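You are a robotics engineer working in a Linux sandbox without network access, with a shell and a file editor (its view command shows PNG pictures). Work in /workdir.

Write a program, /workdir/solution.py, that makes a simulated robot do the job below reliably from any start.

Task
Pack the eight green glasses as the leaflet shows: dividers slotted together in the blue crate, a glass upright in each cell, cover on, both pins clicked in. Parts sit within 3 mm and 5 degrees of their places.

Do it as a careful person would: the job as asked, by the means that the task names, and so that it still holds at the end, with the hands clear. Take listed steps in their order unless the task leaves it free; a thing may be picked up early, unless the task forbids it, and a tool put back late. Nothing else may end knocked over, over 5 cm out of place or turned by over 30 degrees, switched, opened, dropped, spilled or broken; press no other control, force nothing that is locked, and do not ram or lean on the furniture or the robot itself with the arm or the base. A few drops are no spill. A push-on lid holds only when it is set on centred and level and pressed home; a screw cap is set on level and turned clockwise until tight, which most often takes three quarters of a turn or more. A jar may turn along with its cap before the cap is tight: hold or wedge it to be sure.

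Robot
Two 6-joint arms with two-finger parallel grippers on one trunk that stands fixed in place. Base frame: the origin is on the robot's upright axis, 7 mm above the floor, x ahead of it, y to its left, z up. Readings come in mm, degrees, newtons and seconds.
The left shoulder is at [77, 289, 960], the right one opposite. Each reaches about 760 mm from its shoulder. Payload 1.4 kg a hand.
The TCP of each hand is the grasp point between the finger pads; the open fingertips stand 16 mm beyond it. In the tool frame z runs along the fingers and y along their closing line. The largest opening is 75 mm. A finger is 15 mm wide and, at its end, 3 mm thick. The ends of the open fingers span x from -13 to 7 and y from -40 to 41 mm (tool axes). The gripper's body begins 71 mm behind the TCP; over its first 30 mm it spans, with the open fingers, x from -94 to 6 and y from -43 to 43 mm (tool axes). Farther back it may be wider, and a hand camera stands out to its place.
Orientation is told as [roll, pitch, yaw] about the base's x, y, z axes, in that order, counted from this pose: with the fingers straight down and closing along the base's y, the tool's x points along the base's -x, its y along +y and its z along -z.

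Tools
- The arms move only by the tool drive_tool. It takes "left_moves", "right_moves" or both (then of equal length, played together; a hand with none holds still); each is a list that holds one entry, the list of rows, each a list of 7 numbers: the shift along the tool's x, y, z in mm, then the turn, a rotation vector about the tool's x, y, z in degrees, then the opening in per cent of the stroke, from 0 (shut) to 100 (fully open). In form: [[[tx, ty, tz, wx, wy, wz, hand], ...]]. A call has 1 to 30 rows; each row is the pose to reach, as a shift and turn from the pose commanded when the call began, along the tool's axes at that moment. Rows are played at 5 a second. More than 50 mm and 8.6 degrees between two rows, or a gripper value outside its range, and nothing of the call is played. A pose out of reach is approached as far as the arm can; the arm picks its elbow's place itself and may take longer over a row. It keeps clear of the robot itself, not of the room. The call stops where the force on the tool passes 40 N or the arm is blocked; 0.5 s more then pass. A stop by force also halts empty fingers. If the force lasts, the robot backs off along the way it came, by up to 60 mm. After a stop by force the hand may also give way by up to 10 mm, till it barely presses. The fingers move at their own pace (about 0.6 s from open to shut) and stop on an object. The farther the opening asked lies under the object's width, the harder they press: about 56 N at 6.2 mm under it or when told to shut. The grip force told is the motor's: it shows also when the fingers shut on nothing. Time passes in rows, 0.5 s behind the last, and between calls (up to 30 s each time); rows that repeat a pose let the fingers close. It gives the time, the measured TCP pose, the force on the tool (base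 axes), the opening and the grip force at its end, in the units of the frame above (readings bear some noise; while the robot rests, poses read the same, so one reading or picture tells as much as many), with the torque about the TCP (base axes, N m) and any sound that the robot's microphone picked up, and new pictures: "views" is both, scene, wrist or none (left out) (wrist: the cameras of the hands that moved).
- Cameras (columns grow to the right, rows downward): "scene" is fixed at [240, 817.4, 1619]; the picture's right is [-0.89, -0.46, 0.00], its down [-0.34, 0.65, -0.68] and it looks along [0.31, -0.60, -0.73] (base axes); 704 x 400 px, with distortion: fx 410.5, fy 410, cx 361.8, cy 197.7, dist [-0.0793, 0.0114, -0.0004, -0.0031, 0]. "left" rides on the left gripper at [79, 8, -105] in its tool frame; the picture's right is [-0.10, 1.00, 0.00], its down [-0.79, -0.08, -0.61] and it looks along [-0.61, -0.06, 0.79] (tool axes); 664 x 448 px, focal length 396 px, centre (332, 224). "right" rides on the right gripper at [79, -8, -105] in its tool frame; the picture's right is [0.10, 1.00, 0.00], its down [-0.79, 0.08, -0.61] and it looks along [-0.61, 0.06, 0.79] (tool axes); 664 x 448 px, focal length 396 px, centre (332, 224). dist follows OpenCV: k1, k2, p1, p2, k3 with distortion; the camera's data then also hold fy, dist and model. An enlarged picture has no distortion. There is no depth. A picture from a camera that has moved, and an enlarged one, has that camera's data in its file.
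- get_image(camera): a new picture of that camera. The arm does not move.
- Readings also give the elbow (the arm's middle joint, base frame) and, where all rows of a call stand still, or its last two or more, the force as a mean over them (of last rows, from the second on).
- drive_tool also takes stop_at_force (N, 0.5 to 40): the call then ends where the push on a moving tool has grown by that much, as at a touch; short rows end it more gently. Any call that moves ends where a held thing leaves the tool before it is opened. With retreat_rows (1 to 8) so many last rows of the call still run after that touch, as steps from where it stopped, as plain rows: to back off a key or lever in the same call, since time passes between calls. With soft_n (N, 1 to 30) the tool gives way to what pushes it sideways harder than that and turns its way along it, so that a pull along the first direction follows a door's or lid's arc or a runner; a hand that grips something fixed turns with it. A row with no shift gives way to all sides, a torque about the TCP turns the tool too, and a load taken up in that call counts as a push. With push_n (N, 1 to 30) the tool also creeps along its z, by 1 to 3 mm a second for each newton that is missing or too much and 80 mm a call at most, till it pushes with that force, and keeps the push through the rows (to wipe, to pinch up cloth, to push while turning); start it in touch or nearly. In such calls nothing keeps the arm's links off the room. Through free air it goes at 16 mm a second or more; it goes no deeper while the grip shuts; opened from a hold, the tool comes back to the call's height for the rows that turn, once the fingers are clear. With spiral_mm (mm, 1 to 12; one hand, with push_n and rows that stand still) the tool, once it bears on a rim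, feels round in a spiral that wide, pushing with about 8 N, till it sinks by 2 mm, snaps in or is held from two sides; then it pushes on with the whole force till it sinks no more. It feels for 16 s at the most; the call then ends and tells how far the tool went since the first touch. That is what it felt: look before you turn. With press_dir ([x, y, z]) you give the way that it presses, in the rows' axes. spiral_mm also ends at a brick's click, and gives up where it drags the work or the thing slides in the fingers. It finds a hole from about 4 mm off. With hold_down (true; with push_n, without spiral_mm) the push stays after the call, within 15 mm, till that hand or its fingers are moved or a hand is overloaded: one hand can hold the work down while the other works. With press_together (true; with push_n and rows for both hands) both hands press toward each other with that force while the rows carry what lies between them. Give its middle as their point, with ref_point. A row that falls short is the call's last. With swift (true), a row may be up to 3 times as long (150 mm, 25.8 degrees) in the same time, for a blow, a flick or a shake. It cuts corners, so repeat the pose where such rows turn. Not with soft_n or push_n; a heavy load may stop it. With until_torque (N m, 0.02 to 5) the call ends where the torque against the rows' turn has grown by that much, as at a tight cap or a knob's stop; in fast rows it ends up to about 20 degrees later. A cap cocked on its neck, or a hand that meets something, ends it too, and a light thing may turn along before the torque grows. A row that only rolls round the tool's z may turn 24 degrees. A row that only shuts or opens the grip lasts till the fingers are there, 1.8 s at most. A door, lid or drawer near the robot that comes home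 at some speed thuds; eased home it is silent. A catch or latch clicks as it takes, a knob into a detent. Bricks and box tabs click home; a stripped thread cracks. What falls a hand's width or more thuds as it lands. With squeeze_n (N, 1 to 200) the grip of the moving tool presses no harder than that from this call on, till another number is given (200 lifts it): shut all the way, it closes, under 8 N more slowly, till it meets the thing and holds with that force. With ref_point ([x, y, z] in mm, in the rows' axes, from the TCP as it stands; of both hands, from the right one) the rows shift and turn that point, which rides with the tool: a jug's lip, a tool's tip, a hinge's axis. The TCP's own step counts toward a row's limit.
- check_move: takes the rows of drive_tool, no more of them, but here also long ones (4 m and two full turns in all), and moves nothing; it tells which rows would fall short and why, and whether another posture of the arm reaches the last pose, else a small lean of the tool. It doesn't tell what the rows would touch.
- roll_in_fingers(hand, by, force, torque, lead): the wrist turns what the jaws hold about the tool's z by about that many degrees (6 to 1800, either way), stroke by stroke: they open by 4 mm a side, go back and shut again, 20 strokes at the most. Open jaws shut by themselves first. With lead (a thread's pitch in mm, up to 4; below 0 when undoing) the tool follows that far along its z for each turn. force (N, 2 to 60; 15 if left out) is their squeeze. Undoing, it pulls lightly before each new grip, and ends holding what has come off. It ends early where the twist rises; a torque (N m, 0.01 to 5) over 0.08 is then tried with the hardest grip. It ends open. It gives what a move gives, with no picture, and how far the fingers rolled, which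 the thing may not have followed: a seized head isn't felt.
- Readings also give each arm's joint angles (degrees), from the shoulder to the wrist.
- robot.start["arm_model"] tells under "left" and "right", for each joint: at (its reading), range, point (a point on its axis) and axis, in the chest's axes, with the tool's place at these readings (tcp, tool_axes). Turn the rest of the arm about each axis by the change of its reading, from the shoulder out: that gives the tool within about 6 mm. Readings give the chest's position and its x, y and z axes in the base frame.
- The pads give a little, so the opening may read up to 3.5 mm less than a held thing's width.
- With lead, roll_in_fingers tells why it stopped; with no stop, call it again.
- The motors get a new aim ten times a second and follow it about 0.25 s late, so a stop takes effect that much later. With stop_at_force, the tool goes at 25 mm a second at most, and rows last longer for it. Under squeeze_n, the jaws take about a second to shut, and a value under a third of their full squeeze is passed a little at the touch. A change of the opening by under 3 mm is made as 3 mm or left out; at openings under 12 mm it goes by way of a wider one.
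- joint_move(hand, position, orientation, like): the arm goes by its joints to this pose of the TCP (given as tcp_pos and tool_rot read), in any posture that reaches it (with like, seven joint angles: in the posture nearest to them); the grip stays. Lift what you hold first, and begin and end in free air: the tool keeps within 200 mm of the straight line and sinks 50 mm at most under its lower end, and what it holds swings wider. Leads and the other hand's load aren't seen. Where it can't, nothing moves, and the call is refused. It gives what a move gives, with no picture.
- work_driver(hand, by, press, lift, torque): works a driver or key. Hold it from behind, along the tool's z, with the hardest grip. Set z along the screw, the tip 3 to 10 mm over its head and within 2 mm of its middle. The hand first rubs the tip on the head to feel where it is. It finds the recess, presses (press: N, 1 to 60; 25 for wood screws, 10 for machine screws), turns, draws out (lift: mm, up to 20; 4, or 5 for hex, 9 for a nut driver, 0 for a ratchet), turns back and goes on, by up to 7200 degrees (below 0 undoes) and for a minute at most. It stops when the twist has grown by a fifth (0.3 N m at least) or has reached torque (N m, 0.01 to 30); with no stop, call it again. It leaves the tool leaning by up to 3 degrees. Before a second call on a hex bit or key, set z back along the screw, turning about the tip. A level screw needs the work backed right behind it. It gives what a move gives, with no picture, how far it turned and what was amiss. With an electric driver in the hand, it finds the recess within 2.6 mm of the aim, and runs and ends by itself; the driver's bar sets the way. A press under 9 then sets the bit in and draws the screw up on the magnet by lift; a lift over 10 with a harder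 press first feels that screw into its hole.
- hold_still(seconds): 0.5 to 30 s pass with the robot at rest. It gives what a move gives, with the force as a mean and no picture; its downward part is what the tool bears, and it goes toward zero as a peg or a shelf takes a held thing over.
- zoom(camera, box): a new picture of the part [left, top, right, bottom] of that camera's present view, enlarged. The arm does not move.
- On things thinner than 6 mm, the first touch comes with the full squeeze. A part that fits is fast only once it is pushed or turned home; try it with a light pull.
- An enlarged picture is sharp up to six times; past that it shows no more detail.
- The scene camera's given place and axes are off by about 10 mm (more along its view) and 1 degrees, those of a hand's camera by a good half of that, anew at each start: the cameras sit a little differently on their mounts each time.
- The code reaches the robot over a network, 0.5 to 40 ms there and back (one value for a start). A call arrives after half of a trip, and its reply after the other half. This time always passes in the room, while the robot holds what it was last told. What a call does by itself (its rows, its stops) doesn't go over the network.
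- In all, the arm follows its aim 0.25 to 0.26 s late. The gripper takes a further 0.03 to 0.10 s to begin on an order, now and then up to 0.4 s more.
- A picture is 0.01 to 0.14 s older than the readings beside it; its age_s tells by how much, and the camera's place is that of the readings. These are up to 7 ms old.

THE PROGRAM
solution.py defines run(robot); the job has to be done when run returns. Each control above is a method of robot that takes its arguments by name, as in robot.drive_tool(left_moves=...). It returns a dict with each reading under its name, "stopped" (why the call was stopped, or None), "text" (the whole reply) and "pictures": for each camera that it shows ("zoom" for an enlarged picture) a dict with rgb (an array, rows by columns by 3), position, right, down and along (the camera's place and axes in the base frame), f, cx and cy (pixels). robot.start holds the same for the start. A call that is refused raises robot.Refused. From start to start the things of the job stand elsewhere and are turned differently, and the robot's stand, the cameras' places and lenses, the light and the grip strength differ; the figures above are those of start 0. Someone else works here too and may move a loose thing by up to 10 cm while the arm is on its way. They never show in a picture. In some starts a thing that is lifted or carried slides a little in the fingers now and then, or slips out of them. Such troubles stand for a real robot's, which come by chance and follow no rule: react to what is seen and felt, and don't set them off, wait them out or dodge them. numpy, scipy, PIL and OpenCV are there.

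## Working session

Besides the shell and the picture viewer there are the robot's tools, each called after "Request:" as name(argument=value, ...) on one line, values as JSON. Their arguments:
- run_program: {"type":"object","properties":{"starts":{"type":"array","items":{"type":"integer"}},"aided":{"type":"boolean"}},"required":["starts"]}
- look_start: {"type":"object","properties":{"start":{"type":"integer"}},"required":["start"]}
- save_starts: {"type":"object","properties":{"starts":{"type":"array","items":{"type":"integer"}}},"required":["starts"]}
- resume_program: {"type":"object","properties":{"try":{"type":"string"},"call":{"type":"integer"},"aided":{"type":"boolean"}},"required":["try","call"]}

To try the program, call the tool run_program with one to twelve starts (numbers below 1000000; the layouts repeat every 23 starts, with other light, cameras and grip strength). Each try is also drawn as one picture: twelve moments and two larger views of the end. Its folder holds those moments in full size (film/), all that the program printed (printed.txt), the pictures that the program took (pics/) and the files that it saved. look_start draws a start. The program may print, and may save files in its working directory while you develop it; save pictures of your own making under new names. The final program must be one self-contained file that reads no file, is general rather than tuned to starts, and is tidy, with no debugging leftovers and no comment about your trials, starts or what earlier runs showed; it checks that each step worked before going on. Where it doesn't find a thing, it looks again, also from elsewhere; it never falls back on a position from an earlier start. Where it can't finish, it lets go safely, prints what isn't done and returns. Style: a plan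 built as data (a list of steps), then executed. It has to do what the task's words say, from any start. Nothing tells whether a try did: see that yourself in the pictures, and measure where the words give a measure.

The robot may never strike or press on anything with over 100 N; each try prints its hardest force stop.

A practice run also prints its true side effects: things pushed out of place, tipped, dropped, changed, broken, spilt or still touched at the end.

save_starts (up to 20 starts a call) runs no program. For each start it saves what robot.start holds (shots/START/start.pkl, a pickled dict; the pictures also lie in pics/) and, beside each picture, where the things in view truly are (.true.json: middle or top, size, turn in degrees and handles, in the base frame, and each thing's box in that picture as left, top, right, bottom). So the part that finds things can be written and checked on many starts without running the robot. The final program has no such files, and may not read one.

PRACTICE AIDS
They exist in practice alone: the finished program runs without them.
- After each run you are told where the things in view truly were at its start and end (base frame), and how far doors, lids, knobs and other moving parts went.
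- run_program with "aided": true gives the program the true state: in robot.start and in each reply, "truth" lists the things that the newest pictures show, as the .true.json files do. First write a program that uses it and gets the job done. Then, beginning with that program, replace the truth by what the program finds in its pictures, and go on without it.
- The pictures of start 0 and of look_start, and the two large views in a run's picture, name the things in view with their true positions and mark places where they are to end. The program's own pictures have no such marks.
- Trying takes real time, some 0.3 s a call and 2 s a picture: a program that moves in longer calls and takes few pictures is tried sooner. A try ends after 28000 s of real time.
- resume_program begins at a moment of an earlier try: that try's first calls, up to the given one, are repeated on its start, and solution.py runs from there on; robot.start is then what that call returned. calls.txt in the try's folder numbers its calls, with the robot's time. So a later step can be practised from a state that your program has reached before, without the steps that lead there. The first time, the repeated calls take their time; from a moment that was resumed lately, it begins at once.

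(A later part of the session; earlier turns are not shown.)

```bash
cd /workdir && cat src/d_arm.py src/f_bench.py
```

```text
# ---------------------------------------------------------------- one arm

class Trouble(Exception):
    """A step did not go as planned."""


STIFFNESS = np.radians([80.0, 80.0, 80.0, 10.0, 10.0, 10.0])  # N m per degree
FRICTION = np.array([0.24, 0.33, 0.22, 0.16, 0.18, 0.18])  # degrees by which each joint trails its command
PLAY = 0.14  # degrees to either side by which the first joint's motor turns before the arm follows
# What makes the hand lie elsewhere than it is read: the foot's shift and tilt, the joints' offsets,
# the sag of three joints under their load, the first joint's play and the fingers' seat.
USUAL_ERRORS = np.r_[np.zeros(11), 0.03, 0.05, 0.25, -1.0, np.zeros(6)]
ERROR_SPREAD = np.r_[[5.0] * 3, [0.6] * 2, [1.0] * 3, [3.0] * 3, 0.02, 0.03, 0.15, 0.25, [1.0] * 3, [0.4] * 3]
Sighting = namedtuple('Sighting', 'joints lag crate weight')


def weight_torques(hand, joints):
    """The arm's own weight on shoulder, elbow and wrist, in N m."""
    _, at, axes = chain(hand, joints)
    places = np.array([(at[1] + at[2]) / 2, (at[2] + at[3]) / 2, 0.25 * at[3] + 0.75 * at[4] - 55 * axes[4],
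                       at[4] + 55 * axes[5]])
    weights = np.array([1.47, 0.98, 0.47, 1.1]) * 0.00981
    out = np.array([axes[1, 1], -axes[1, 0], 0.0])
    return np.array([weights[k:] @ (places[k:] - at[k + 1]) @ out for k in range(3)])


def true_pose(hand, joints, lag, errors):
    true = joints + errors[5:11] + np.clip(lag, -0.35, 0.35) * np.r_[errors[14], [-0.08] * 5]
    true[1:4] += errors[11:14] * weight_torques(hand, joints)
    foot = pose(ARM_FOOT[hand] + errors[:3], turn((errors[3], errors[4], 0))) @ pose(-ARM_FOOT[hand])
    return foot @ forward(hand, true) @ nudge(errors[15:])


def camera_pose(data):
    left, _, right = np.linalg.svd(np.array([data['right'], data['down'], data['along']]).T)
    return pose(data['position'], left @ right)


def eased(length):
    """Shares of a way that is `length` full rows long, with a gentle start and end."""
    steps = np.r_[0.4, np.ones(max(0, math.ceil(length - 1.1))), 0.5, 0.2] if length > 0.6 else np.ones(1)
    return np.cumsum(steps) / steps.sum()


class Arm:
    """Moves one hand to true poses in the room and takes its pictures."""

    def __init__(self, robot, hand):
        self.robot, self.hand = robot, hand
        self.errors, self.room = USUAL_ERRORS.copy(), np.eye(4)
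        self.heard, self.bearing = '', 0.0
        self.read(robot.start)
        self.aim, self.opening = self.reading, self.width
        self.told_mount = inverse(self.reading) @ camera_pose(robot.start['pictures'][hand])
        self.mount = self.told_mount
        self.greys = []
        self.held = None
        self.grasp = self.hold = np.eye(4)  # the held thing's pose in the hand: as last seen well, and as last seen

    def read(self, reply):
        self.reading = pose(reply[self.hand + '_tcp_pos'], axes_of(reply[self.hand + '_tool_rot']))
        self.width = reply[self.hand + '_gripper_width']
        self.posture = reply[self.hand + '_joint angles']
        self.heard += reply.get('text', '')
        self.bearing = np.clip(self.bearing, self.joints[0] - PLAY, self.joints[0] + PLAY)

    @property
    def joints(self):
        return backward(self.hand, self.reading)[0]

    @property
    def lag(self):
        """How far the first joint trails its motor, and the other motors their commands."""
        joints = self.joints
        return np.r_[joints[0] - self.bearing, backward(self.hand, self.aim)[0][1:] - joints[1:]]

    @property
    def tool(self):
        return self.room @ true_pose(self.hand, self.joints, self.lag, self.errors)

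    @property
    def holding(self):
        return self.held is not None and self.width > 0.4 * self.held.kind.widths.min()

    def tool_at(self, joints):
        return self.room @ true_pose(self.hand, joints, np.zeros(6), self.errors)

    def reach(self, tools):
        """Roughly the joints for many true poses, and the room left to the arm's limits."""
        foot = self.room @ pose(ARM_FOOT[self.hand] + self.errors[:3], turn((*self.errors[3:5], 0)))
        offsets = self.errors[5:11] + np.r_[0, self.errors[11:14] * [10, 5, 0.5], 0, 0]
        return backward(self.hand, pose(ARM_FOOT[self.hand]) @ inverse(foot) @ tools, offsets)

    def joints_for(self, goal):
        joints = self.reach(goal)[0]
        for _ in range(3):
            joints = joints + self.reach(goal)[0] - self.reach(self.tool_at(joints))[0]
        return joints

    def relax(self):
        """Commands the pose at which the hand is; after that the commanded pose is known exactly."""
        self.aim = self.reading
        with contextlib.suppress(self.robot.Refused):
            self.read(self.robot.joint_move(hand=self.hand, position=self.aim[:3, 3].tolist(),
                                            orientation=rpy_of(self.aim).tolist(), like=list(self.posture)))

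    def play(self, aims, **options):
        """Commands these poses, one to a row."""
        path = [self.aim]
        for aim in aims:
            start, step = path[-1], difference(path[-1], aim)
            parts = max(1, math.ceil(max(np.linalg.norm(step[:3]) / 48, np.linalg.norm(step[3:]) / 8.3)))
            path += [start @ nudge(step * (k + 1) / parts) for k in range(parts)]
        opening = float(np.clip(100 * self.opening / STROKE, 0, 100))
        for first in range(1, len(path), 30):
            rows = [difference(self.aim, aim).tolist() + [opening] for aim in path[first:first + 30]]
            reply = self.robot.drive_tool(**{self.hand + '_moves': [rows]}, **options)
            self.read(reply)
            self.aim = path[first:first + 30][-1]
            if reply['stopped'] or 'out of reach' in reply['text']:
                self.relax()
                if reply['stopped']:
                    raise Trouble(f'the {self.hand} arm was stopped: {reply["stopped"]}')
                break

    def give(self, joints, force, point=(0, 0, 0)):
        """How far the commands must lead the joints for this point of the tool to exert that force."""
        tool, at, axes = chain(self.hand, joints)
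        return np.cross(axes, apply(tool, point) - at) @ force / 1000 / STIFFNESS

    def follow(self, way, **options):
        if self.held:
            middle = apply(self.hold, self.held.kind.middle)
            way = [joints + self.give(joints, UP * self.held.kind.weight, middle) for joints in way]
        self.play([forward(self.hand, joints) for joints in way], **options)

    def slide(self, goal, pace=12.0):
        """Goes straight to a true pose, `pace` mm a row, leading each joint by its friction."""
        start = self.tool
        step = difference(start, goal)
        length = max(np.linalg.norm(step[:3]) / pace, np.linalg.norm(step[3:]) / 5)
        way = np.array([self.joints_for(start @ nudge(step * share)) for share in (0, *eased(length))])
        self.follow(way[1:] + np.clip((way[1:] - way[0]) / 0.1, -1, 1) * FRICTION)

    def misses(self, goal):
        """How far the hand, or each point of what it holds, is from where it would be at this pose."""
        points = apply(self.hold, self.held.kind.hull) if self.held else [(0, 0, 10)]
        return apply(goal, points) - apply(self.tool, points)

    def near(self, goal, within):
        misses = self.misses(goal)
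        return np.hypot(*misses.T[:2]).max() < within and abs(misses[:, 2].mean()) < 1.5 * within

    def settle(self, goal, within=0.8, pace=12.0):
        """Goes to a true pose in free air until it is that near to it."""
        extra = np.zeros(3)
        for attempt in range(7):
            if self.near(goal, within + 0.08 * attempt):
                break
            extra += 0.4 * np.clip(self.misses(goal).mean(0), -3, 3) * (attempt > 0)
            self.slide(pose(extra) @ goal, pace)

    def home_in(self, see_goal, within):
        """Looks and corrects until a picture shows the hand at the goal that `see_goal` finds in it."""
        for attempt in range(4):
            goal = see_goal(self.picture())
            if self.near(goal, within * (1.2 + 0.3 * attempt)):
                break
            self.settle(goal, within)
            if not self.near(goal, within + 2):  # something is in the way
                break

    def press(self, force, over=None):
        """Presses straight down with about this force, where the hand is or else right over that pose."""
        joints = self.joints if over is None else self.joints_for(shift(z=(self.tool - over)[2, 3]) @ over)
        lead = self.give(joints, -UP * force, (0, 0, 10))
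        start, end = backward(self.hand, self.aim)[0], joints + lead + np.clip(lead, -FRICTION, FRICTION)
        self.follow([start + (end - start) * share for share in (*eased(abs(end - start).max() / 1.2), 1)])

    def grip(self, width, **options):
        rows = 2 + int(abs(width - self.width) / 20)
        self.opening = width
        self.play([self.aim] * rows, **options)

    def picture(self):
        data = self.robot.get_image(camera=self.hand)['pictures'][self.hand]
        self.reading = camera_pose(data) @ inverse(self.told_mount)
        picture = Picture(data, self.tool @ self.mount, 1)
        picture.hide([apply(self.tool, hull) for hull in gripper_hulls(self.width)])
        grey = picture.rgb[-130:, 100:-100][picture.clear[-130:, 100:-100] == 0] + 1.0  # the gripper
        self.greys.append(np.median(grey / grey.mean(1, keepdims=True), 0))
        picture.gains = np.float32(1 / np.median(self.greys, 0))
        return picture

    def find_fingers(self):
        """Learns from the open fingers' outline how the camera sits on the hand."""
        picture = self.picture()
        picture.eye, picture.clear[:] = self.told_mount, 1
        edges = finger_edges(self.width)
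        for offset in sorted(lattice(*box(15, 15, -10, 10), 5), key=np.linalg.norm):
            guess = pose(self.told_mount[:3, :3] @ (offset * [1, 1, 2]))
            found = fit([picture], lambda eye: edges, guess, (8, 8, 8, 0.3, 0.3, 0.3), (16, 10, 6, 3, 2))
            if found.share > 0.82:
                self.mount = inverse(found.frame) @ self.told_mount
                return True
        return False

    def sighting(self, seen, spread):
        """A record of the crate's pose in the camera's frame, from where the arm is now."""
        spread = spread * 0.5 + np.diag([0.3, 0.3, 0.3, 0.06, 0.06, 0.06]) ** 2
        return Sighting(self.joints, self.lag, self.mount @ seen, np.linalg.cholesky(np.linalg.inv(spread)).T)

    def calibrate(self, sightings):
        """Finds the arm's errors with which all sightings show one level crate; gives it and their misses."""
        def seen(errors):
            return [true_pose(self.hand, s.joints, s.lag, errors) @ s.crate for s in sightings]

        first = levelled(seen(self.errors)[-1])

        def crate(x):
            return first @ nudge([*x[-4:-1], 0, 0, x[-1]])

        def misses(x):
            return [difference(facing(crate(x), frame), frame) for frame in seen(USUAL_ERRORS + x[:-4] * ERROR_SPREAD)]

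        def cost(x):
            return np.concatenate([s.weight @ miss for s, miss in zip(sightings, misses(x))] + [x[:-4]])

        def lengths(costs):
            return np.linalg.norm(costs[:6 * len(sightings)].reshape(-1, 6), axis=1)

        x = np.r_[(self.errors - USUAL_ERRORS) / ERROR_SPREAD, np.zeros(4)]
        for robust in (False, False, True, True):
            now = cost(x)
            slopes = np.array([(cost(x + step) - now) / 0.01 for step in 0.01 * np.eye(len(x))]).T
            trust = np.ones(len(now))
            if robust:
                trust[:6 * len(sightings)] = np.repeat(1 / np.hypot(1, lengths(now) / 5), 6)
            x -= np.linalg.lstsq(slopes * trust[:, None], now * trust, rcond=None)[0]
        self.errors = USUAL_ERRORS + x[:-4] * ERROR_SPREAD
        return crate(x), lengths(cost(x))

# ---------------------------------------------------------------- the bench and the ways over it

Block = namedtuple('Block', 'frame half round skin', defaults=(0.0,))


def block(frame, low, high, is_round=False):
    low, high = np.array(low, float), np.array(high, float)
    return Block(frame @ pose((low + high) / 2), (high - low) / 2, is_round)


def blocks_of(kind, frame):
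    return [block(frame, low, high, kind.round) for low, high in kind.bulk]


ROBOT = [block(np.eye(4), (-100, -435, 800), (146, 435, 895))._replace(skin=26.0),
         *(block(pose(foot), *box(60, 60, -65, 100), True) for foot in ARM_FOOT.values())]


def gaps(blocks, balls):
    """For each group of balls (x, y, z, radius), its distance from the nearest block."""
    points = np.ascontiguousarray(balls[..., :3].reshape(-1, 3).T)
    least = np.full(points.shape[1], 200.0)
    frames = np.reshape([part.frame for part in blocks], (-1, 4, 4))
    halves = np.reshape([part.half for part in blocks], (-1, 3))
    apart = np.maximum(points.min(1) - frames[:, :3, 3], frames[:, :3, 3] - points.max(1))
    near = (apart < np.einsum('nij,nj->ni', abs(frames[:, :3, :3]), halves) + 80).all(1)
    for frame, half, is_round, skin in itertools.compress(blocks, near):
        beyond = abs(frame[:3, :3].T @ (points - frame[:3, 3:]))
        if is_round:
            beyond[0], beyond[1] = np.sqrt(beyond[0] ** 2 + beyond[1] ** 2), 0
        beyond -= half[:, None]
        least = np.minimum(least, np.sqrt((np.maximum(beyond, 0) ** 2).sum(0)) + np.minimum(beyond.max(0), 0) - skin)
    return (least.reshape(balls.shape[:-1]) - balls[..., 3]).min(-1)


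def balls_at(frames, balls):
    """The balls as they lie at each of many frames."""
    points = balls[..., :3] @ frames[:, :3, :3].transpose(0, 2, 1) + frames[:, None, :3, 3]
    return np.concatenate([points, np.broadcast_to(balls[..., 3:], points.shape[:2] + (1,))], -1)


def as_balls(points, radius=0.0):
    return np.c_[points, np.full(len(points), radius)]


def wrist_balls(hand, tools):
    palm = tools[:, :3, 3] - TOOL_SIDE * tools[:, :3, 0] - TOOL_LENGTH * tools[:, :3, 2]
    return as_balls(palm - 62 * unit(np.cross(np.cross(UP, palm - ARM_FOOT[hand]), tools[:, :3, 2])), 38)[:, None]


class Bench:
    """What is known of the table and the things on it."""

    def __init__(self):
        self.table = ARM_FOOT['left'][2] - 220.0  # only to aim the first looks; then it is measured
        self.things = []
        self.clutter, self.back = [], np.eye(4)
        self.fallen = {}  # for each kind, from where the last thing fell
        self.stood, self.spots = [], []  # on the boards: where glasses stood, and where things can be set down
        self.bare = np.zeros(COARSE.xy.shape[:2])  # how far the table is bare around each cell
        self.unseen(480.0)

    def unseen(self, middle):
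        """Until the things are found, the hands keep well over the table and away from its back."""
        self.clutter = [block(shift(z=self.table), (150, -900, 0), (1000, 900, 95))]
        self.back = shift(middle + 170, 0, self.table)

    def of(self, *kinds):
        return [thing for thing in self.things if thing.kind in kinds]

    def missing(self, kind):
        return kind.count - len(self.of(kind))

    def loose(self, kind):
        return [thing for thing in self.of(kind) if thing.seat is None]

    @property
    def crate(self):
        return self.of(CRATE)[0]

    @property
    def packed(self):
        return [thing for thing in self.things if thing.seat is not None]

    def vacant(self, kind):
        return [seat for seat in SEATS[kind] if not any(thing.is_in(seat) for thing in self.of(kind))]

    def strays(self, kind):
        """The things of this kind that are in or on the crate, but not properly in a seat."""
        return [thing for thing in self.of(kind) if not any(thing.is_in(seat) for seat in SEATS[kind])
                and (abs(apply(inverse(self.crate.frame), thing.middle)[:2]) < [CRATE_LENGTH, CRATE_WIDTH]).all()]

    def crate_shape(self):
        """What shows of the crate as it is packed by now."""
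        if not self.packed:
            return EMPTY_CRATE
        covers = [placed(COVER.shape, thing.seat) for thing in self.packed if thing.kind is COVER]
        dividers = [placed(thing.kind.seated, thing.seat) for thing in self.packed if thing.kind in (LONG, SHORT)]
        return together([CRATE_FLANGES, *covers] if covers else [CRATE_RIM, *dividers])

    def set_crate(self, frame):
        self.crate.frame = facing(frame, self.crate.frame)
        for thing in self.packed:
            thing.frame = self.crate.frame @ thing.seat

    def vacate(self, thing):
        """Notes where a board is flat, as a thing is lifted off it."""
        height = thing.frame[2, 3] - self.table - BOARD
        if tilt(thing.frame) < 3 and abs(height) < 3.5:
            frame = shift(z=-height) @ levelled(thing.frame)
            if thing.kind is COVER:
                self.spots += list(apply(frame, lattice(*box(100, 25, 0, 0), 50)))
            if thing.kind is GLASS:
                self.spots += [(frame[:3, 3] + a + b) / 3 for a, b in itertools.combinations(self.stood, 2)]
                self.stood.append(frame[:3, 3])

    def lose(self, thing, frame):
        """Notes that a thing has fallen from this frame."""
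        if thing.kind is CRATE:
            self.set_crate(shift(z=self.table - frame[2, 3]) @ levelled(frame))
        else:
            self.things.remove(thing)
        self.fallen[thing.kind] = apply(frame, thing.kind.middle)

    @property
    def scenery(self):
        """What stands at the back is not known, so the hands keep out of there, but for a bay where a thing has rolled."""
        places = apply(inverse(self.back), np.reshape([thing.middle for thing in self.things], (-1, 3)))
        bay = places[places[:, 0] > -60] + [60, 0, 0]
        parts = [(bay[:, 0].max(), -1200, 1200), (0, -1200, bay[:, 1].min() - 160),
                 (0, bay[:, 1].max() + 160, 1200)] if len(bay) else [(0, -1200, 1200)]
        return self.clutter + [block(self.back, (front, right, 0), (900, left, 330)) for front, right, left in parts]

    @property
    def fixed(self):
        return [*ROBOT, block(shift(z=self.table), (100, -1000, -40), (1200, 1000, 0))] + self.scenery

    def headroom(self, balls):
        """How far each group of balls stays from what is fixed; where the table is not bare, a board may lie on it."""
        ground = self.table + BOARD * (COARSE.at(self.bare, balls) < 10)
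        return np.minimum(gaps(self.fixed, balls), (balls[..., 2] - balls[..., 3] - ground).min(-1)) - 1

    def blocks(self, skip=()):
        if any(thing and thing.kind is CRATE for thing in skip):
            skip = [*skip, *self.packed]
        return [part for thing in self.things if thing not in skip for part in blocks_of(thing.kind, thing.frame)]

    def clearance(self, arm, tools):
        """How far hand, wrist and load stay from everything else at each of these poses."""
        balls = gripper_balls(max(arm.width, arm.opening))
        if arm.held:
            balls = np.r_[balls, as_balls(apply(arm.hold, arm.held.kind.hull))]
        return gaps(self.fixed + self.blocks([arm.held]),
                    np.concatenate([balls_at(tools, balls), wrist_balls(arm.hand, tools)], 1))

    def travel(self, arm, goal):
        """Takes the hand to a true pose, in an arc over whatever is in the way."""
        start, end = backward(arm.hand, arm.aim)[0], arm.joints_for(goal)
        time = np.linspace(0, 1, 41)[:, None]
        options = []
        for arc in (0, 4, 9, 15, 23):
            share = np.clip((time - 0.1) / 0.8, 0, 1) if arc else time
            rise = np.sin(np.pi / 2 * np.clip(3 * np.minimum(time, 1 - time), 0, 1))
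            way = start + (end - start) * share ** 2 * (3 - 2 * share) + arc * rise * [0, -1, 0, 1, 0, 0]
            way = np.clip(way, np.minimum(JOINT_LOW, np.minimum(start, end)), np.maximum(JOINT_HIGH, np.maximum(start, end)))
            tools = np.array([arm.tool_at(joints) for joints in way])
            free = self.clearance(arm, tools)
            gone = np.r_[0, np.cumsum(np.linalg.norm(np.diff(tools[:, :3, 3], axis=0), axis=1))]
            wanted = np.minimum(22, np.minimum(free[0] + 0.3 * gone, free[-1] + 0.3 * (gone[-1] - gone)) - 3)
            options.append(((wanted - free).max(), arc, way, tools))
            if options[-1][0] <= 0:
                break
        _, _, way, tools = min(options, key=lambda option: option[0] + 0.1 * option[1])
        steps = np.array([difference(a, b) for a, b in zip(tools, tools[1:])])
        rows = np.maximum(np.linalg.norm(steps[:, :3], axis=1) / (30 if arm.held else 42),
                          np.linalg.norm(steps[:, 3:], axis=1) / 8)
        rows = np.r_[0, np.cumsum(rows + 1e-6)]
        arm.follow([[np.interp(share * rows[-1], rows, joint) for joint in way.T] for share in eased(rows[-1])]
                   + [end])

    def views(self, arm, points, distances, direction=UP, leans=(0, 12, 24, 36), pixel=(0, -95)):
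        """Free tool poses that look at the points: the poses, their joints, the share seen and the lean."""
        target = np.mean(points, 0)
        sight = unit([*pixel, 396.0])
        aiming = pose(axes=Rotation.align_vectors([-UP], [sight])[0].as_matrix()) @ inverse(arm.mount)
        base = pose(target, Rotation.align_vectors([unit(direction)], [UP])[0].as_matrix())
        rolls = np.array([spin(z=roll) for roll in range(0, 360, 15)])
        seats = [(lean, base @ spin(z=around) @ spin(y=lean) @ shift(z=distance)) for distance in distances
                 for lean in leans for around in range(0, 360, 45 if lean else 360)]
        tools = np.concatenate([seat @ rolls @ aiming for _, seat in seats])
        lean = np.repeat([lean for lean, _ in seats], len(rolls))
        joints, room = arm.reach(tools)
        good = np.flatnonzero((room > 4) & (abs(joints[:, 0]) < 95) & (joints[:, 1] > -25) & (joints[:, 2] < 140))
        if len(good):
            good = good[self.clearance(arm, tools[good]) > 22]
        return tools[good], joints[good], self.shares(arm, tools[good], points), lean[good]

    @staticmethod
    def shares(arm, tools, points):
        """How many of the points the hand's camera sees from each of these poses."""
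        blank = Picture({'rgb': np.zeros((448, 664, 3), np.uint8), 'f': 396.0, 'cx': 332, 'cy': 224}, arm.mount, 1)
        load = [apply(arm.hold, arm.held.kind.opaque)] if arm.held else []
        blank.hide(gripper_hulls(arm.width if arm.held else arm.opening) + load, 12)
        blank.clear[:14] = 0
        return blank.sees((points - tools[:, None, :3, 3]) @ tools[:, :3, :3]).mean(-1)

    def look(self, arm, points, distances, direction=UP, **options):
        """A picture of the points from the handiest place that shows them well."""
        tools, joints, share, lean = self.views(arm, points, distances, direction, **options)
        if not len(tools):
            raise Trouble(f'the {arm.hand} hand finds no place to look from')
        self.travel(arm, tools[np.argmin(0.3 * lean - 60 * share + 0.08 * abs(joints - arm.joints).max(1))])
        return arm.picture()

    def peek(self, arm, tool, points, aside=0):
        """A picture of the points from near this pose, or so far to its side, with the hand turned as it is there."""
        shifts = np.array([(x, y, z) for x in range(-160, 161, 32) for y in range(-160, 161, 32) for z in (0, 40)])
        tools = np.array([pose(offset) for offset in shifts]) @ tool
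        merit = 600 * np.minimum(self.shares(arm, tools, points), 0.7) - np.linalg.norm(shifts, axis=1)
        merit += 2 * np.minimum(abs(shifts @ tool[:3, 1]), aside)
        merit -= 1000 * (arm.reach(tools)[1] < 0.5) + 20 * np.maximum(12 - self.clearance(arm, tools), 0)
        self.travel(arm, tools[merit.argmax()])
        return arm.picture()

    def map_table(self, albums):
        """Finds from each hand's pictures where the table is bare, and where a cloth lies on it."""
        def beside(thing):
            return (abs(apply(inverse(levelled(thing.frame)), COARSE.level(0))[..., :2]) - thing.kind.hull.max(0)[:2]).max(-1)

        around = beside(self.crate)
        bare, cloth = np.zeros((2,) + around.shape)
        for pictures in albums:
            flats = []
            for picture in pictures:
                teal, seen = COARSE.flatten(picture, mask(picture, 'teal'), self.table + 30)
                cloth += teal - 0.5 * seen
                red, green, blue = cv2.split(cv2.log(cv2.GaussianBlur(as_float(picture), (0, 0), 1.5) + 10))
                crate, seen = COARSE.flatten(picture, mask(picture, 'blue'), self.table)
                tints = [COARSE.flatten(picture, image, self.table)[0] for image in (blue - red, blue - green, -green)]
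                flats.append((np.stack(tints, -1), (seen > 0.99) & (crate < 0.01)))
            usual = np.median(np.concatenate([flat[seen & (around > 4) & (around < 40)] for flat, seen in flats]), 0)
            for flat, seen in flats:
                bare += seen * ((abs(flat - usual - [0.05, 0.03, 0.1]) < [0.1, 0.065, 0.4]).all(-1) - 0.45)
        bare = ndimage.binary_closing(ndimage.binary_opening(bare > 0) | (around < 4), iterations=2)
        for thing in self.of(COVER, LONG, SHORT):  # their board is nearly of the table's colour
            bare &= beside(thing) > (18 if thing.kind is COVER else 60)
        labels, _ = ndimage.label(bare)
        self.bare = ndimage.distance_transform_edt(labels == labels.flat[around.argmin()]) * COARSE.cell
        cloth = ndimage.binary_opening(ndimage.binary_closing(cloth > 0, iterations=3), iterations=4)
        self.clutter, self.back = [], self.behind_things()
        for heap, height in ((cloth, 60), (ndimage.binary_erosion(cloth, iterations=6), 125)):
            for row in range(0, len(heap), 7):
                for part in ndimage.find_objects(np.uint8(heap[row:row + 7])):
                    cells = COARSE.xy[row:row + 7][part]
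                    self.clutter.append(block(shift(z=self.table), (*cells[0, 0] - 2, 0), (*cells[-1, -1] + 2, height)))

    def behind_things(self):
        yaw = np.median([wrap(heading(thing.frame), 180) for thing in self.of(LONG, SHORT, COVER)] or [0])
        frame = shift(z=self.table) @ spin(z=yaw)
        depth = max(apply(inverse(frame), thing.hull)[:, 0].max() for thing in self.of(CRATE, COVER, LONG, GLASS))
        return frame @ shift(depth + 65)
```

```bash
cd /workdir && cat src/h_scene.py src/j_run.py src/_head.py; cat exp/dev.py
```

```text
# ---------------------------------------------------------------- getting to know the scene

CRATE_POINTS = np.array([(x, y, LEDGE) for x in np.linspace(-1, 1, 7) * CRATE_LENGTH for y in (-CRATE_WIDTH, CRATE_WIDTH)])
SIDES = np.array([(0, 0, 0), (-0.35, 0, 0), (0.2, 0.3, 0), (0.2, -0.3, 0)])
SURVEY = [(340, 0), (560, 0), (560, 220), (340, 220), (320, 440), (540, 440)]
REST = {'left': (75, 5, 100, 75, 0), 'right': (-75, 5, 100, 75, 0)}


class Scout:
    """Keeps the bench up to date with the hands' cameras."""

    def __init__(self, robot):
        self.robot = robot
        self.arms = {hand: Arm(robot, hand) for hand in HANDS}
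        self.bench = Bench()
        self.busy = None

    def use(self, hand):
        """The arm that works next; the other one goes to rest."""
        arm = self.arms[hand]
        if self.busy not in (None, arm):
            self.rest(self.busy)
        self.busy = arm
        return arm

    def rest(self, arm):
        roll = math.copysign(90, arm.joints[5]) if arm.held else 0  # held crosswise, a load clears the shoulder
        self.bench.travel(arm, arm.tool_at(np.array([*REST[arm.hand], roll])))
        self.busy = None

    def wake(self):
        for arm in self.arms.values():
            arm.relax()
            self.rest(arm)

    def search_crate(self, arm, near=None):
        spots = [(450, 0), (450, 220), (450, -220), (350, 0), (560, 0), (400, 400), (400, -400)]
        for x, y in ([] if near is None else [near[:2, 3]]) + spots:
            picture = self.bench.look(arm, apply(shift(x, y, self.bench.table) @ spin(z=90), CRATE_POINTS), (430,))
            found = find_crate(picture, self.bench.table, self.bench.crate_shape(), 6)
            if found:
                return picture, found
        raise Trouble('the crate is not to be seen')

    def calibrate(self, arm, near=None):
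        """Looks at the crate from many sides to learn where this hand and its camera truly are."""
        picture, found = self.search_crate(arm, near)
        fingers, sightings, visited, refused = False, [], [], 0
        for _ in range(30):
            if found:
                seen = inverse(picture.eye) @ found.frame
                fingers = fingers or arm.find_fingers()
                crate = levelled(found.frame)
            if found and fingers:
                sightings.append(arm.sighting(seen, found.spread))
                crate, misses = arm.calibrate(sightings)
                if len(sightings) > 5 and misses.max() > 9:
                    del sightings[misses.argmax()]
                    refused += 1
                    if refused % 3 == 0:  # the crate has been moved meanwhile
                        sightings, crate = [], levelled(found.frame)
                elif len(sightings) == 10:
                    return crate
            visited.append(arm.joints)
            tools, joints, share, _ = self.bench.views(arm, apply(crate, CRATE_POINTS), (250, 310, 380),
                                                       leans=(0, 15, 30, 42))
            novelty = np.min([np.linalg.norm((joints - old) * [2, 1, 0.7, 1, 1, 0.4], axis=1) for old in visited], 0)
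            merit = novelty + 150 * np.minimum(share, 0.85) - 0.25 * abs(joints - arm.joints).max(1)
            self.bench.travel(arm, tools[merit.argmax()])
            picture = arm.picture()
            found = fit([picture], EMPTY_CRATE, crate, (8, 8, 8, 2, 2, 2), (8, 5, 3.5, 2.5, 2.5))
            if found.share < 0.8:
                found = find_crate(picture, crate[2, 3], EMPTY_CRATE, 4)
        raise Trouble(f'the {arm.hand} arm could not be calibrated')

    def get_ready(self):
        """Calibrates both arms and gives them one room, in which they see the crate at the same place."""
        self.wake()
        crates = {}
        for hand in HANDS:
            crates[hand] = self.calibrate(self.use(hand), crates.get('left'))
        for hand in HANDS * 2:
            now = facing(levelled(self.search_crate(self.use(hand), crates[hand])[1].frame), crates[hand])
            if np.hypot(*(apply(now, CRATE_POINTS) - apply(crates[hand], CRATE_POINTS)).T[:2]).max() < 6:
                break
            crates[hand] = now
        place = (crates['left'][:3, 3] + crates['right'][:3, 3]) / 2
        crate = pose(place, crates['left'][:3, :3]) @ spin(z=wrap(heading(crates['right']) - heading(crates['left']), 180) / 2)
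        for hand, arm in self.arms.items():
            arm.room = facing(crate, crates[hand]) @ inverse(crates[hand])
        self.bench.table, self.bench.things = place[2], [Thing(CRATE, crate)]
        self.bench.unseen(place[0] + 40)
        return True

    def sweep(self, hand, height, spots):
        """Pictures of this hand's side of the bench; a spot is how far ahead, and how far beside the crate."""
        arm = self.use(hand)
        arm.grip(0)
        for ahead, beside in spots:
            middle = (ahead, self.bench.crate.frame[1, 3] + beside * np.sign(ARM_FOOT[hand][1]), self.bench.table)
            points = lattice(*box(0.3 * height, 0.3 * height, 0, 0), 50) + middle
            if len(self.bench.views(arm, points, (height,), pixel=(0, -55))[0]):
                yield self.bench.look(arm, points, (height,), pixel=(0, -55))

    def survey(self):
        bench = self.bench
        albums = [list(self.sweep(hand, 440, SURVEY)) for hand in HANDS]
        for kind in FINDERS:
            bench.things += find(kind, albums[0] + albums[1], bench.table, bench.things)[:kind.count]
        for kind in (LONG, SHORT, COVER, GLASS):
            self.search(kind)
        bench.map_table(albums)
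        return True

    def search(self, kind):
        """Looks where a thing fell, then all over the bench from nearer and nearer, till none of its kind is missing."""
        def looks():
            if kind in bench.fallen:
                points = lattice(*box(90, 90, 0, 0), 45) + [*bench.fallen[kind][:2], bench.table + 30]
                arm = self.use(nearest_hand(bench.fallen[kind]))
                arm.opening = STROKE
                yield from (bench.look(arm, points, (330, 380), UP + side) for side in SIDES)
            for height, hand in itertools.product((380, 290), HANDS[::-1] if kind.round else HANDS):
                yield from self.sweep(hand, height, [(ahead, beside + height - 380) for beside in range(0, 700, 170)
                                                     for ahead in (260, 440, 620)[::1 if beside % 340 else -1]])

        bench = self.bench
        for picture in looks() if bench.missing(kind) else ():
            self.review(picture, kind)
            if not bench.missing(kind):
                break

    def review(self, picture, kind, focus=None):
        """Updates the loose things of a kind from a picture, which may have been aimed at one of them."""
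        bench, unseen, new = self.bench, self.bench.loose(kind), []
        for found in find(kind, [picture], bench.table, [thing for thing in bench.things if thing not in unseen]):
            same = [thing for thing in unseen if thing.is_at(found)]
            if not same:
                new.append(found)
                continue
            unseen.remove(same[0])
            if same[0] is focus or picture.sees(found.hull).mean() > 0.9:
                same[0].frame = found.frame
        for found in new:
            moved = [thing for thing in unseen if thing is not focus and np.linalg.norm(thing.middle - found.middle) < 130]
            if moved and not bench.missing(kind) and picture.sees(found.hull).mean() > 0.7:
                gone = max(moved, key=lambda thing: picture.sees(thing.hull).mean())
                unseen.remove(gone)
                bench.things.remove(gone)
            if bench.missing(kind):
                bench.things.append(found)
        if kind in bench.fallen and bench.missing(kind):
            rest = picture.without([thing.hull for thing in bench.things if FINDERS.get(thing.kind) is FINDERS[kind]])
            bench.things += find(kind, [rest], bench.table, bench.things, find_fallen)[:1]

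    def inspect(self, arm, thing):
        """Looks closely at a loose thing and at what lies around it; tells whether it is still there."""
        bench, kind, arm.opening = self.bench, thing.kind, STROKE
        distance = 190 + 0.4 * np.ptp(kind.hull[:, 0])
        for side in np.roll(SIDES, -thing.looks, 0)[:3]:
            picture = bench.look(arm, thing.hull, (distance, distance + 50), thing.best_side(ARM_FOOT[arm.hand]) + side)
            thing.looks += 1
            if any(map(thing.is_at, find(kind, [picture], bench.table))) or self.see_thing(picture, thing, 6, 0.7):
                break
        else:
            bench.lose(thing, thing.frame)
        for other in FINDERS:
            if any(gaps(blocks_of(other, near.frame), as_balls(thing.hull)[None])[0] < 110
                   for near in bench.loose(other)) or (other, kind) == (HOLDER, PIN):
                self.review(picture, other, thing)
        return thing in bench.things

    def see_thing(self, picture, thing, slack, least=0.55):
        """Updates a thing's pose from a picture; tells whether it is within `slack` mm of where it was."""
        kind = thing.kind
        if kind is CRATE or thing.seat is not None:
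            return self.see_crate(self.busy, picture, slack, least)
        centre = pose(kind.middle)
        turns = [1.2, 1.2, 0.01] if kind.round else [0.2, 0.1, 0.4]
        aside = ring([(0, 1.4 * slack), (0, 2.4 * slack)]) @ picture.eye[:3, :3].T @ thing.frame[:3, :3]
        jumps = [pose(spot) for spot in aside] + [shift(x) for x in (-9, -5, 5, 9) if slack > 4]
        found = refit(picture, kind.centred(thing.frame), thing.frame @ centre, slack,
                      np.array([1, 1, 1, *turns]) * slack / 2, jumps, 0.08 if slack > 4 else 0.2)
        if found.share < least or found.count < 30 * least:
            return False
        thing.frame = found.frame @ inverse(centre)
        return True

    def see_crate(self, arm, picture, slack, least=0.55):
        """Updates the crate's pose from a picture; tells whether it is within `slack` mm of where it was."""
        hulls = [apply(arm.tool @ arm.hold, arm.held.kind.opaque)] if arm.held else []
        jumps = [pose(spot) for spot in ring([(0, min(2 * slack, 9))]) if slack > 1]
        found = refit(picture.without(hulls), self.bench.crate_shape(), self.bench.crate.frame, slack,
                      np.array([1, 1, 1, 0.2, 0.2, 0.3]) * slack / 2, jumps)
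        if found.share < least or found.count < 45 * least:
            return False
        self.bench.set_crate(found.frame)
        return True

    def locate_crate(self, arm):
        """Finds the crate anew, wherever it may be; gives the picture that shows it."""
        crate = self.bench.crate
        picture = self.bench.look(arm, apply(crate.frame, CRATE_POINTS), (290, 350))
        if not self.see_crate(arm, picture, 10, 0.7):
            picture, found = self.search_crate(arm, crate.frame)
            self.bench.set_crate(found.frame)
        return picture

    def seat_seen(self, picture, thing):
        """Where the picture shows a packed thing, in the crate's frame, or None."""
        kind, crate = thing.kind, self.bench.crate.frame
        found = refit(picture, kind.seated, thing.frame, 5, kind.play, kind.perches)
        if found.share < 0.5 or found.count < (22 if kind is GLASS else 10):
            return None
        if kind is COVER:
            crate = shift(z=self.bench.table - crate[2, 3]) @ levelled(crate)
            crate = refit(picture, CRATE_FLANGES, crate, 4, (2, 2, 1, 0.4, 0.4, 0.7)).frame
        return inverse(crate) @ found.frame

    def confirm(self, arm, thing, picture=None):
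        """Gives the frame in which a packed thing is seen. If it sits amiss, that is noted; if it is not seen, it is lost."""
        def looks():
            yield from [picture] if picture else []
            for side in SIDES:
                arm.opening = STROKE
                look = self.bench.look(arm, thing.hull, (250, 300), thing.best_side(ARM_FOOT[arm.hand]) + side)
                yield look if self.see_crate(arm, look, 7) else self.locate_crate(arm)

        seen, amiss = None, False
        for look in looks():
            seen = self.seat_seen(look, thing)
            if seen is not None:
                miss = np.linalg.norm(difference(thing.seat, seen).reshape(2, 3), axis=1).max()
                amiss = thing.kind is not PIN and miss > thing.leeway
                if look is not picture or not amiss:
                    break
        if seen is None:
            self.bench.lose(thing, thing.frame)
            raise Trouble(f'the {thing.kind.name} does not show in its seat')
        if amiss:
            thing.seat, thing.frame = seen, self.bench.crate.frame @ seen
        thing.leeway += 0.2
        return self.bench.crate.frame @ seen


# ---------------------------------------------------------------- the plan
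# Each step is repeated until it tells that it is done.

PLAN = [
    ('calibrate the arms', Packer.get_ready),
    ('find the parts', Packer.survey),
    ('slot the long divider into the crate', Packer.fill, LONG),
    ('slot the short dividers onto it', Packer.fill, SHORT),
    ('stand a glass in each cell', Packer.fill, GLASS),
    ('put the cover on', Packer.fill, COVER),
    ('click both pins in', Packer.fill, PIN),
    ('take the hands away', Packer.clear_hands),
]


def perform(packer, action, *arguments):
    """Tells whether the step got done."""
    mishaps = 0
    for _ in range(36):
        try:
            if mishaps:
                packer.recover()
            if action(packer, *arguments):
                return True
            mishaps = 0
        except Exception as trouble:  # whatever it is, the hand is freed and the step is tried again
            print(trouble)
            mishaps += 1
            if mishaps == 6:
                break
    return False


def run(robot):
    packer = Packer(robot)
    for number, (_, *step) in enumerate(PLAN):
        if not perform(packer, *step):
            undone = PLAN[number:-1] if perform(packer, Packer.clear_hands) else PLAN[number:]
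            print('Not done:', '; '.join(name for name, *_ in undone) or 'nothing')
            return
"""Packs eight glasses: dividers into the crate, a glass into each cell, cover on, both pins in."""
import contextlib
import copy
import itertools
import math
from collections import namedtuple
from dataclasses import dataclass
from functools import lru_cache

import cv2
import numpy as np
from scipy import ndimage
from scipy.optimize import linear_sum_assignment
from scipy.spatial.transform import Rotation


# ======== development harness (not part of the final program)
import pickle, time, sys, traceback
np.set_printoptions(precision=1,suppress=True,linewidth=220)
DEV=dict(pics=[],calls=[],truth=None,t=0.,n=0,marks=[])
def say(*a): print('[%d %.0fs p%d]'%(DEV['n'],DEV['t'],len(DEV['pics'])-1),*a,flush=True)
DROP=dict(rows=None)
def maybe_drop(robot,name,kw):
    if DROP['rows'] is None or name!='drive_tool' or not JOB.busy.held: return
    a=JOB.busy; key=a.hand+'_moves'; rows=[list(r) for r in kw[key][0]]; k=DROP['rows']
    if k>=len(rows): DROP['rows']-=len(rows); return
    DROP['rows']=None; rows=(rows+rows[-1:]*3)[:k+3]
    for r in rows[k:]: r[6]=min(100,(a.width+9)/.75)
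    robot.drive_tool(**{key:[rows]}); DEV['n']+=1; r=robot.drive_tool(**{key:[[[0]*7]*3]}); say('NOTE practice drop'); return {**r,'stopped':'the held thing left the tool'}
class Rec:
    def __init__(s,robot): s.r=robot; s.start=robot.start; s.Refused=robot.Refused; DEV['truth']=robot.start.get('truth')
    def __getattr__(s,name):
        def f(**kw):
            DEV['n']+=1
            try: r=maybe_drop(s.r,name,kw) or getattr(s.r,name)(**kw)
            except s.Refused as e: say('REFUSED',name,e); raise
            DEV['t']=r.get('time_s',DEV['t'])
            if r.get('pictures'): DEV['truth']=r.get('truth')
            DEV['calls'].append((name,kw,{k:v for k,v in r.items() if k not in('pictures','truth')}))
            extra=[l for l in r.get('text','').split('\n') if l and not l.startswith(('time_s','left_','right_','chest')) and 'joints allow' not in l and (r.get('stopped') or 'stops so far' not in l)]
            if name in('drive_tool','joint_move','hold_still') and (extra or r.get('stopped')): say('TEXT',name,r.get('stopped'),' | '.join(extra)[:300])
            return r
        return f
_picture=Arm.picture
def _pic(self,box=None):
    p=_picture(self); p.k=len(DEV['pics'])
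    DEV['pics'].append(dict(cam=self.hand if box is None else 'zoom',hand=self.hand,eye=p.eye.copy(),gains=p.gains,f=p.focal,c=p.centre,clear=cv2.imencode('.png',p.clear)[1],truth=DEV['truth'],
        tool=self.tool,hold=self.hold.copy(),held=self.held and self.held.kind.name,width=self.width,n=DEV['n'],t=DEV['t']))
    return p
Arm.picture=_pic
_cal=Arm.calibrate
def _calib(self,S):
    C,m=_cal(self,S)
    if len(S)>=10 or m.max()>9: say('cal',self.hand,C[:3,3],'%.1f'%heading(C),m,self.errors if len(S)>=10 else '')
    return C,m
Arm.calibrate=_calib
def true_things(name): return [t for t in DEV['truth'] or [] if name in t['name']]
NAMES={LONG:'long div',SHORT:'short div',COVER:'cover',GLASS:'dessert',PIN:'pin',CRATE:'blue glass',HOLDER:'holder'}
def true_in_crate(kind,near):
    c=true_things('blue glass'); T=true_things(NAMES[kind])
    if not c or not T: return None
    C=facing(pose((*c[0]['centre'][:2],c[0]['foot_top_z'][0]),turn((0,0,c[0]['yaw']))),JOB.bench.crate.frame)
    return min((np.r_[apply(inverse(C),(*t['centre'][:2],t['foot_top_z'][0]))-near,t['tilt']] for t in T),key=lambda d:np.linalg.norm(d[:3]))
_refit=refit
def refit(picture,shape,guess,*a):
    f=_refit(picture,shape,guess,*a); who=sys._getframe(1).f_code.co_name
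    if who.startswith(('<','find')): return f
    say('  fit',who,'%.2f'%f.share,f.count,difference(guess,f.frame))
    e=shape(apply(inverse(f.frame),picture.eye[:3,3])); DEV.setdefault('fits',[]).append((getattr(picture,'k',None),who,Edges(*(np.float32(c) if c.ndim>1 else c for c in e))._asdict(),f.frame,guess)); return f
def traced(cls,name,before=None,after=None):
    old=getattr(cls,name)
    def new(self,*a,**k):
        if before: say(name.upper(),*before(self,*a,**k))
        r=old(self,*a,**k)
        w=after and after(self,r,*a,**k)
        if w: say(name,'->',*w)
        return r
    setattr(cls,name,new)
def snapshot():
    B=JOB.bench; K=lambda t:B.things.index(t) if t in B.things else None
    DEV.setdefault('states',{})[DEV['n']]=pickle.dumps(dict(things=[(t.kind.name,{k:v for k,v in vars(t).items() if k not in('kind','shape')}) for t in B.things],bench={k:([tuple(b) for b in v] if k=='clutter' else v) for k,v in vars(B).items() if k not in('things','bare','fallen')},
        arms={h:({k:v for k,v in vars(a).items() if k not in('robot','held')},K(a.held)) for h,a in JOB.arms.items()},busy=JOB.busy and JOB.busy.hand)); DEV['bare']=np.float32(B.bare); return 'call %d cpu %.0f'%(DEV['n'],time.process_time())
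def restore(J,D,n):
    S=pickle.loads(D['states'][n]); B=J.bench; vars(B).update(S['bench']); B.clutter=[Block(*b) for b in B.clutter]; B.bare=D['bare']; B.things=[]
    if 'back' not in S['bench']: b=B.clutter.pop(0); B.back=b.frame@shift(-b.half[0],0,-b.half[2])
    for name,v in S['things']: t=Thing([k for k in NAMES if k.name==name][0],v['frame']); vars(t).update(v); B.things.append(t)
    for h,(v,k) in S['arms'].items(): vars(J.arms[h]).update(v); J.arms[h].held=None if k is None else B.things[k]
    J.busy=S['busy'] and J.arms[S['busy']]
_init=Packer.__init__
def _newinit(self,robot):
    global JOB
    JOB=self
    if 'RESUME' in globals():
        def apart(r):
            T=[d for d in pickle.load(open('/workdir/runs/%s/dev.pkl'%r[0],'rb'))['pics'] if d['n']<=r[1]][-1]['truth']
            return np.mean([min(np.linalg.norm(np.subtract(a['centre'],b['centre'])) for b in T) for a in robot.start['truth']])
        run_,n=min(RESUME,key=apart); print('resumed',run_,n); robot.start={**pickle.load(open('/workdir/shots/0/start.pkl','rb'))}; _init(self,robot); restore(self,pickle.load(open('/workdir/runs/%s/dev.pkl'%run_,'rb')),n); DEV['n']=n; del PLAN[:2]
    else: _init(self,robot)
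Packer.__init__=_newinit
traced(Packer,'carry',lambda s,k:(k.name,len(s.bench.vacant(k)),snapshot()))
traced(Chooser,'route',lambda s,t,g:(snapshot(),))
traced(Chooser,'crate_move',lambda s:(snapshot(),[(k.name[:5],len(s.bench.of(k))) for k in FINDERS]),lambda s,r:(r and (int(r[0].arm),difference(s.bench.crate.frame,facing(r[1],s.bench.crate.frame))),))
traced(Packer,'take',lambda s,a,t,m:(a.hand,t.kind.name,t.middle,'tilt %.0f lean %.0f cost %.1f grip'%(tilt(t.frame),180-tilt(t.frame@t.kind.holds[m.twin,m.grip]),m.cost),m.grip),lambda s,r,a,t,m:('width',a.width,'lag',a.lag))
traced(Packer,'insert',None,lambda s,r,a,seat,m:('TRUE',[true_in_crate(k,seat[:3,3]) for k,ss in SEATS.items() if any(np.allclose(x[:3,3],seat[:3,3]) for x in ss)]))
traced(Packer,'offer',None,lambda s,r,a,seat,o:(r,o,'%.1f'%s.height(a,seat)))
traced(Packer,'click_in',lambda s,p:(snapshot(),),lambda s,r,p:(s.busy.hand,'lean %.0f'%(180-tilt(s.busy.tool)),p.clicked,true_in_crate(PIN,p.seat[:3,3])))
traced(Arm,'press',None,lambda s,r,f,o=None:(f,s.tool[:3,3],DEV['calls'][-1][2].get(s.hand+'_ft_force')) if f>4 else None)
traced(Scout,'locate_crate',lambda s,a:(a.hand,),lambda s,r,a:(s.bench.crate.frame[:3,3],heading(s.bench.crate.frame)))
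def held_error(s,r,a,p):
    F=inverse(s.bench.crate.frame)@a.tool@a.hold; c=true_things('blue glass'); T=true_things(NAMES[a.held.kind]); m=apply(F,a.held.kind.middle)
    if not c or not T: return ('width',a.width)
    C=facing(pose((*c[0]['centre'][:2],c[0]['foot_top_z'][0]),turn((0,0,c[0]['yaw']))),s.bench.crate.frame)
    t=min(T,key=lambda t:np.linalg.norm(apply(inverse(C),t['centre'])-m))
    return 'width',a.width,'true-est',apply(inverse(C),t['centre'])-m,'yaw %.1f tilt %s/%.1f'%(wrap(t['yaw']-c[0]['yaw']-heading(F),90),t['tilt'],tilt(F))
traced(Packer,'see_held',None,held_error)
traced(Packer,'rock',lambda s,a,seat,o:('%.1f'%s.height(a,seat),'%.3f'%(inverse(s.bench.crate.frame)@a.tool@a.hold)[2,0]),lambda s,r,a,seat,o:(r,'%.1f'%s.height(a,seat)))
traced(Packer,'regrip',lambda s,a,m:())
traced(Packer,'set_down',lambda s,a,f:(f[:3,3],))
import builtins
def print(*a,**k):
    builtins.print(*a,**k)
    if a and isinstance(a[0],Exception) and not isinstance(a[0],Trouble): builtins.print('UNEXPECTED',traceback.format_exc())
_run=globals().get('run')
def run(robot):
    old=sys.stdout; sys.stdout=open('out.txt','w'); t=time.process_time()
    try: (globals().get('experiment') or _run)(Rec(robot))
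    except Exception: traceback.print_exc(file=sys.stdout); print(traceback.format_exc().split("\n")[-2],file=old)
    finally:
        say('cpu %.0f'%(time.process_time()-t)); pickle.dump(DEV,open('dev.pkl','wb')); sys.stdout.close(); sys.stdout=old
```

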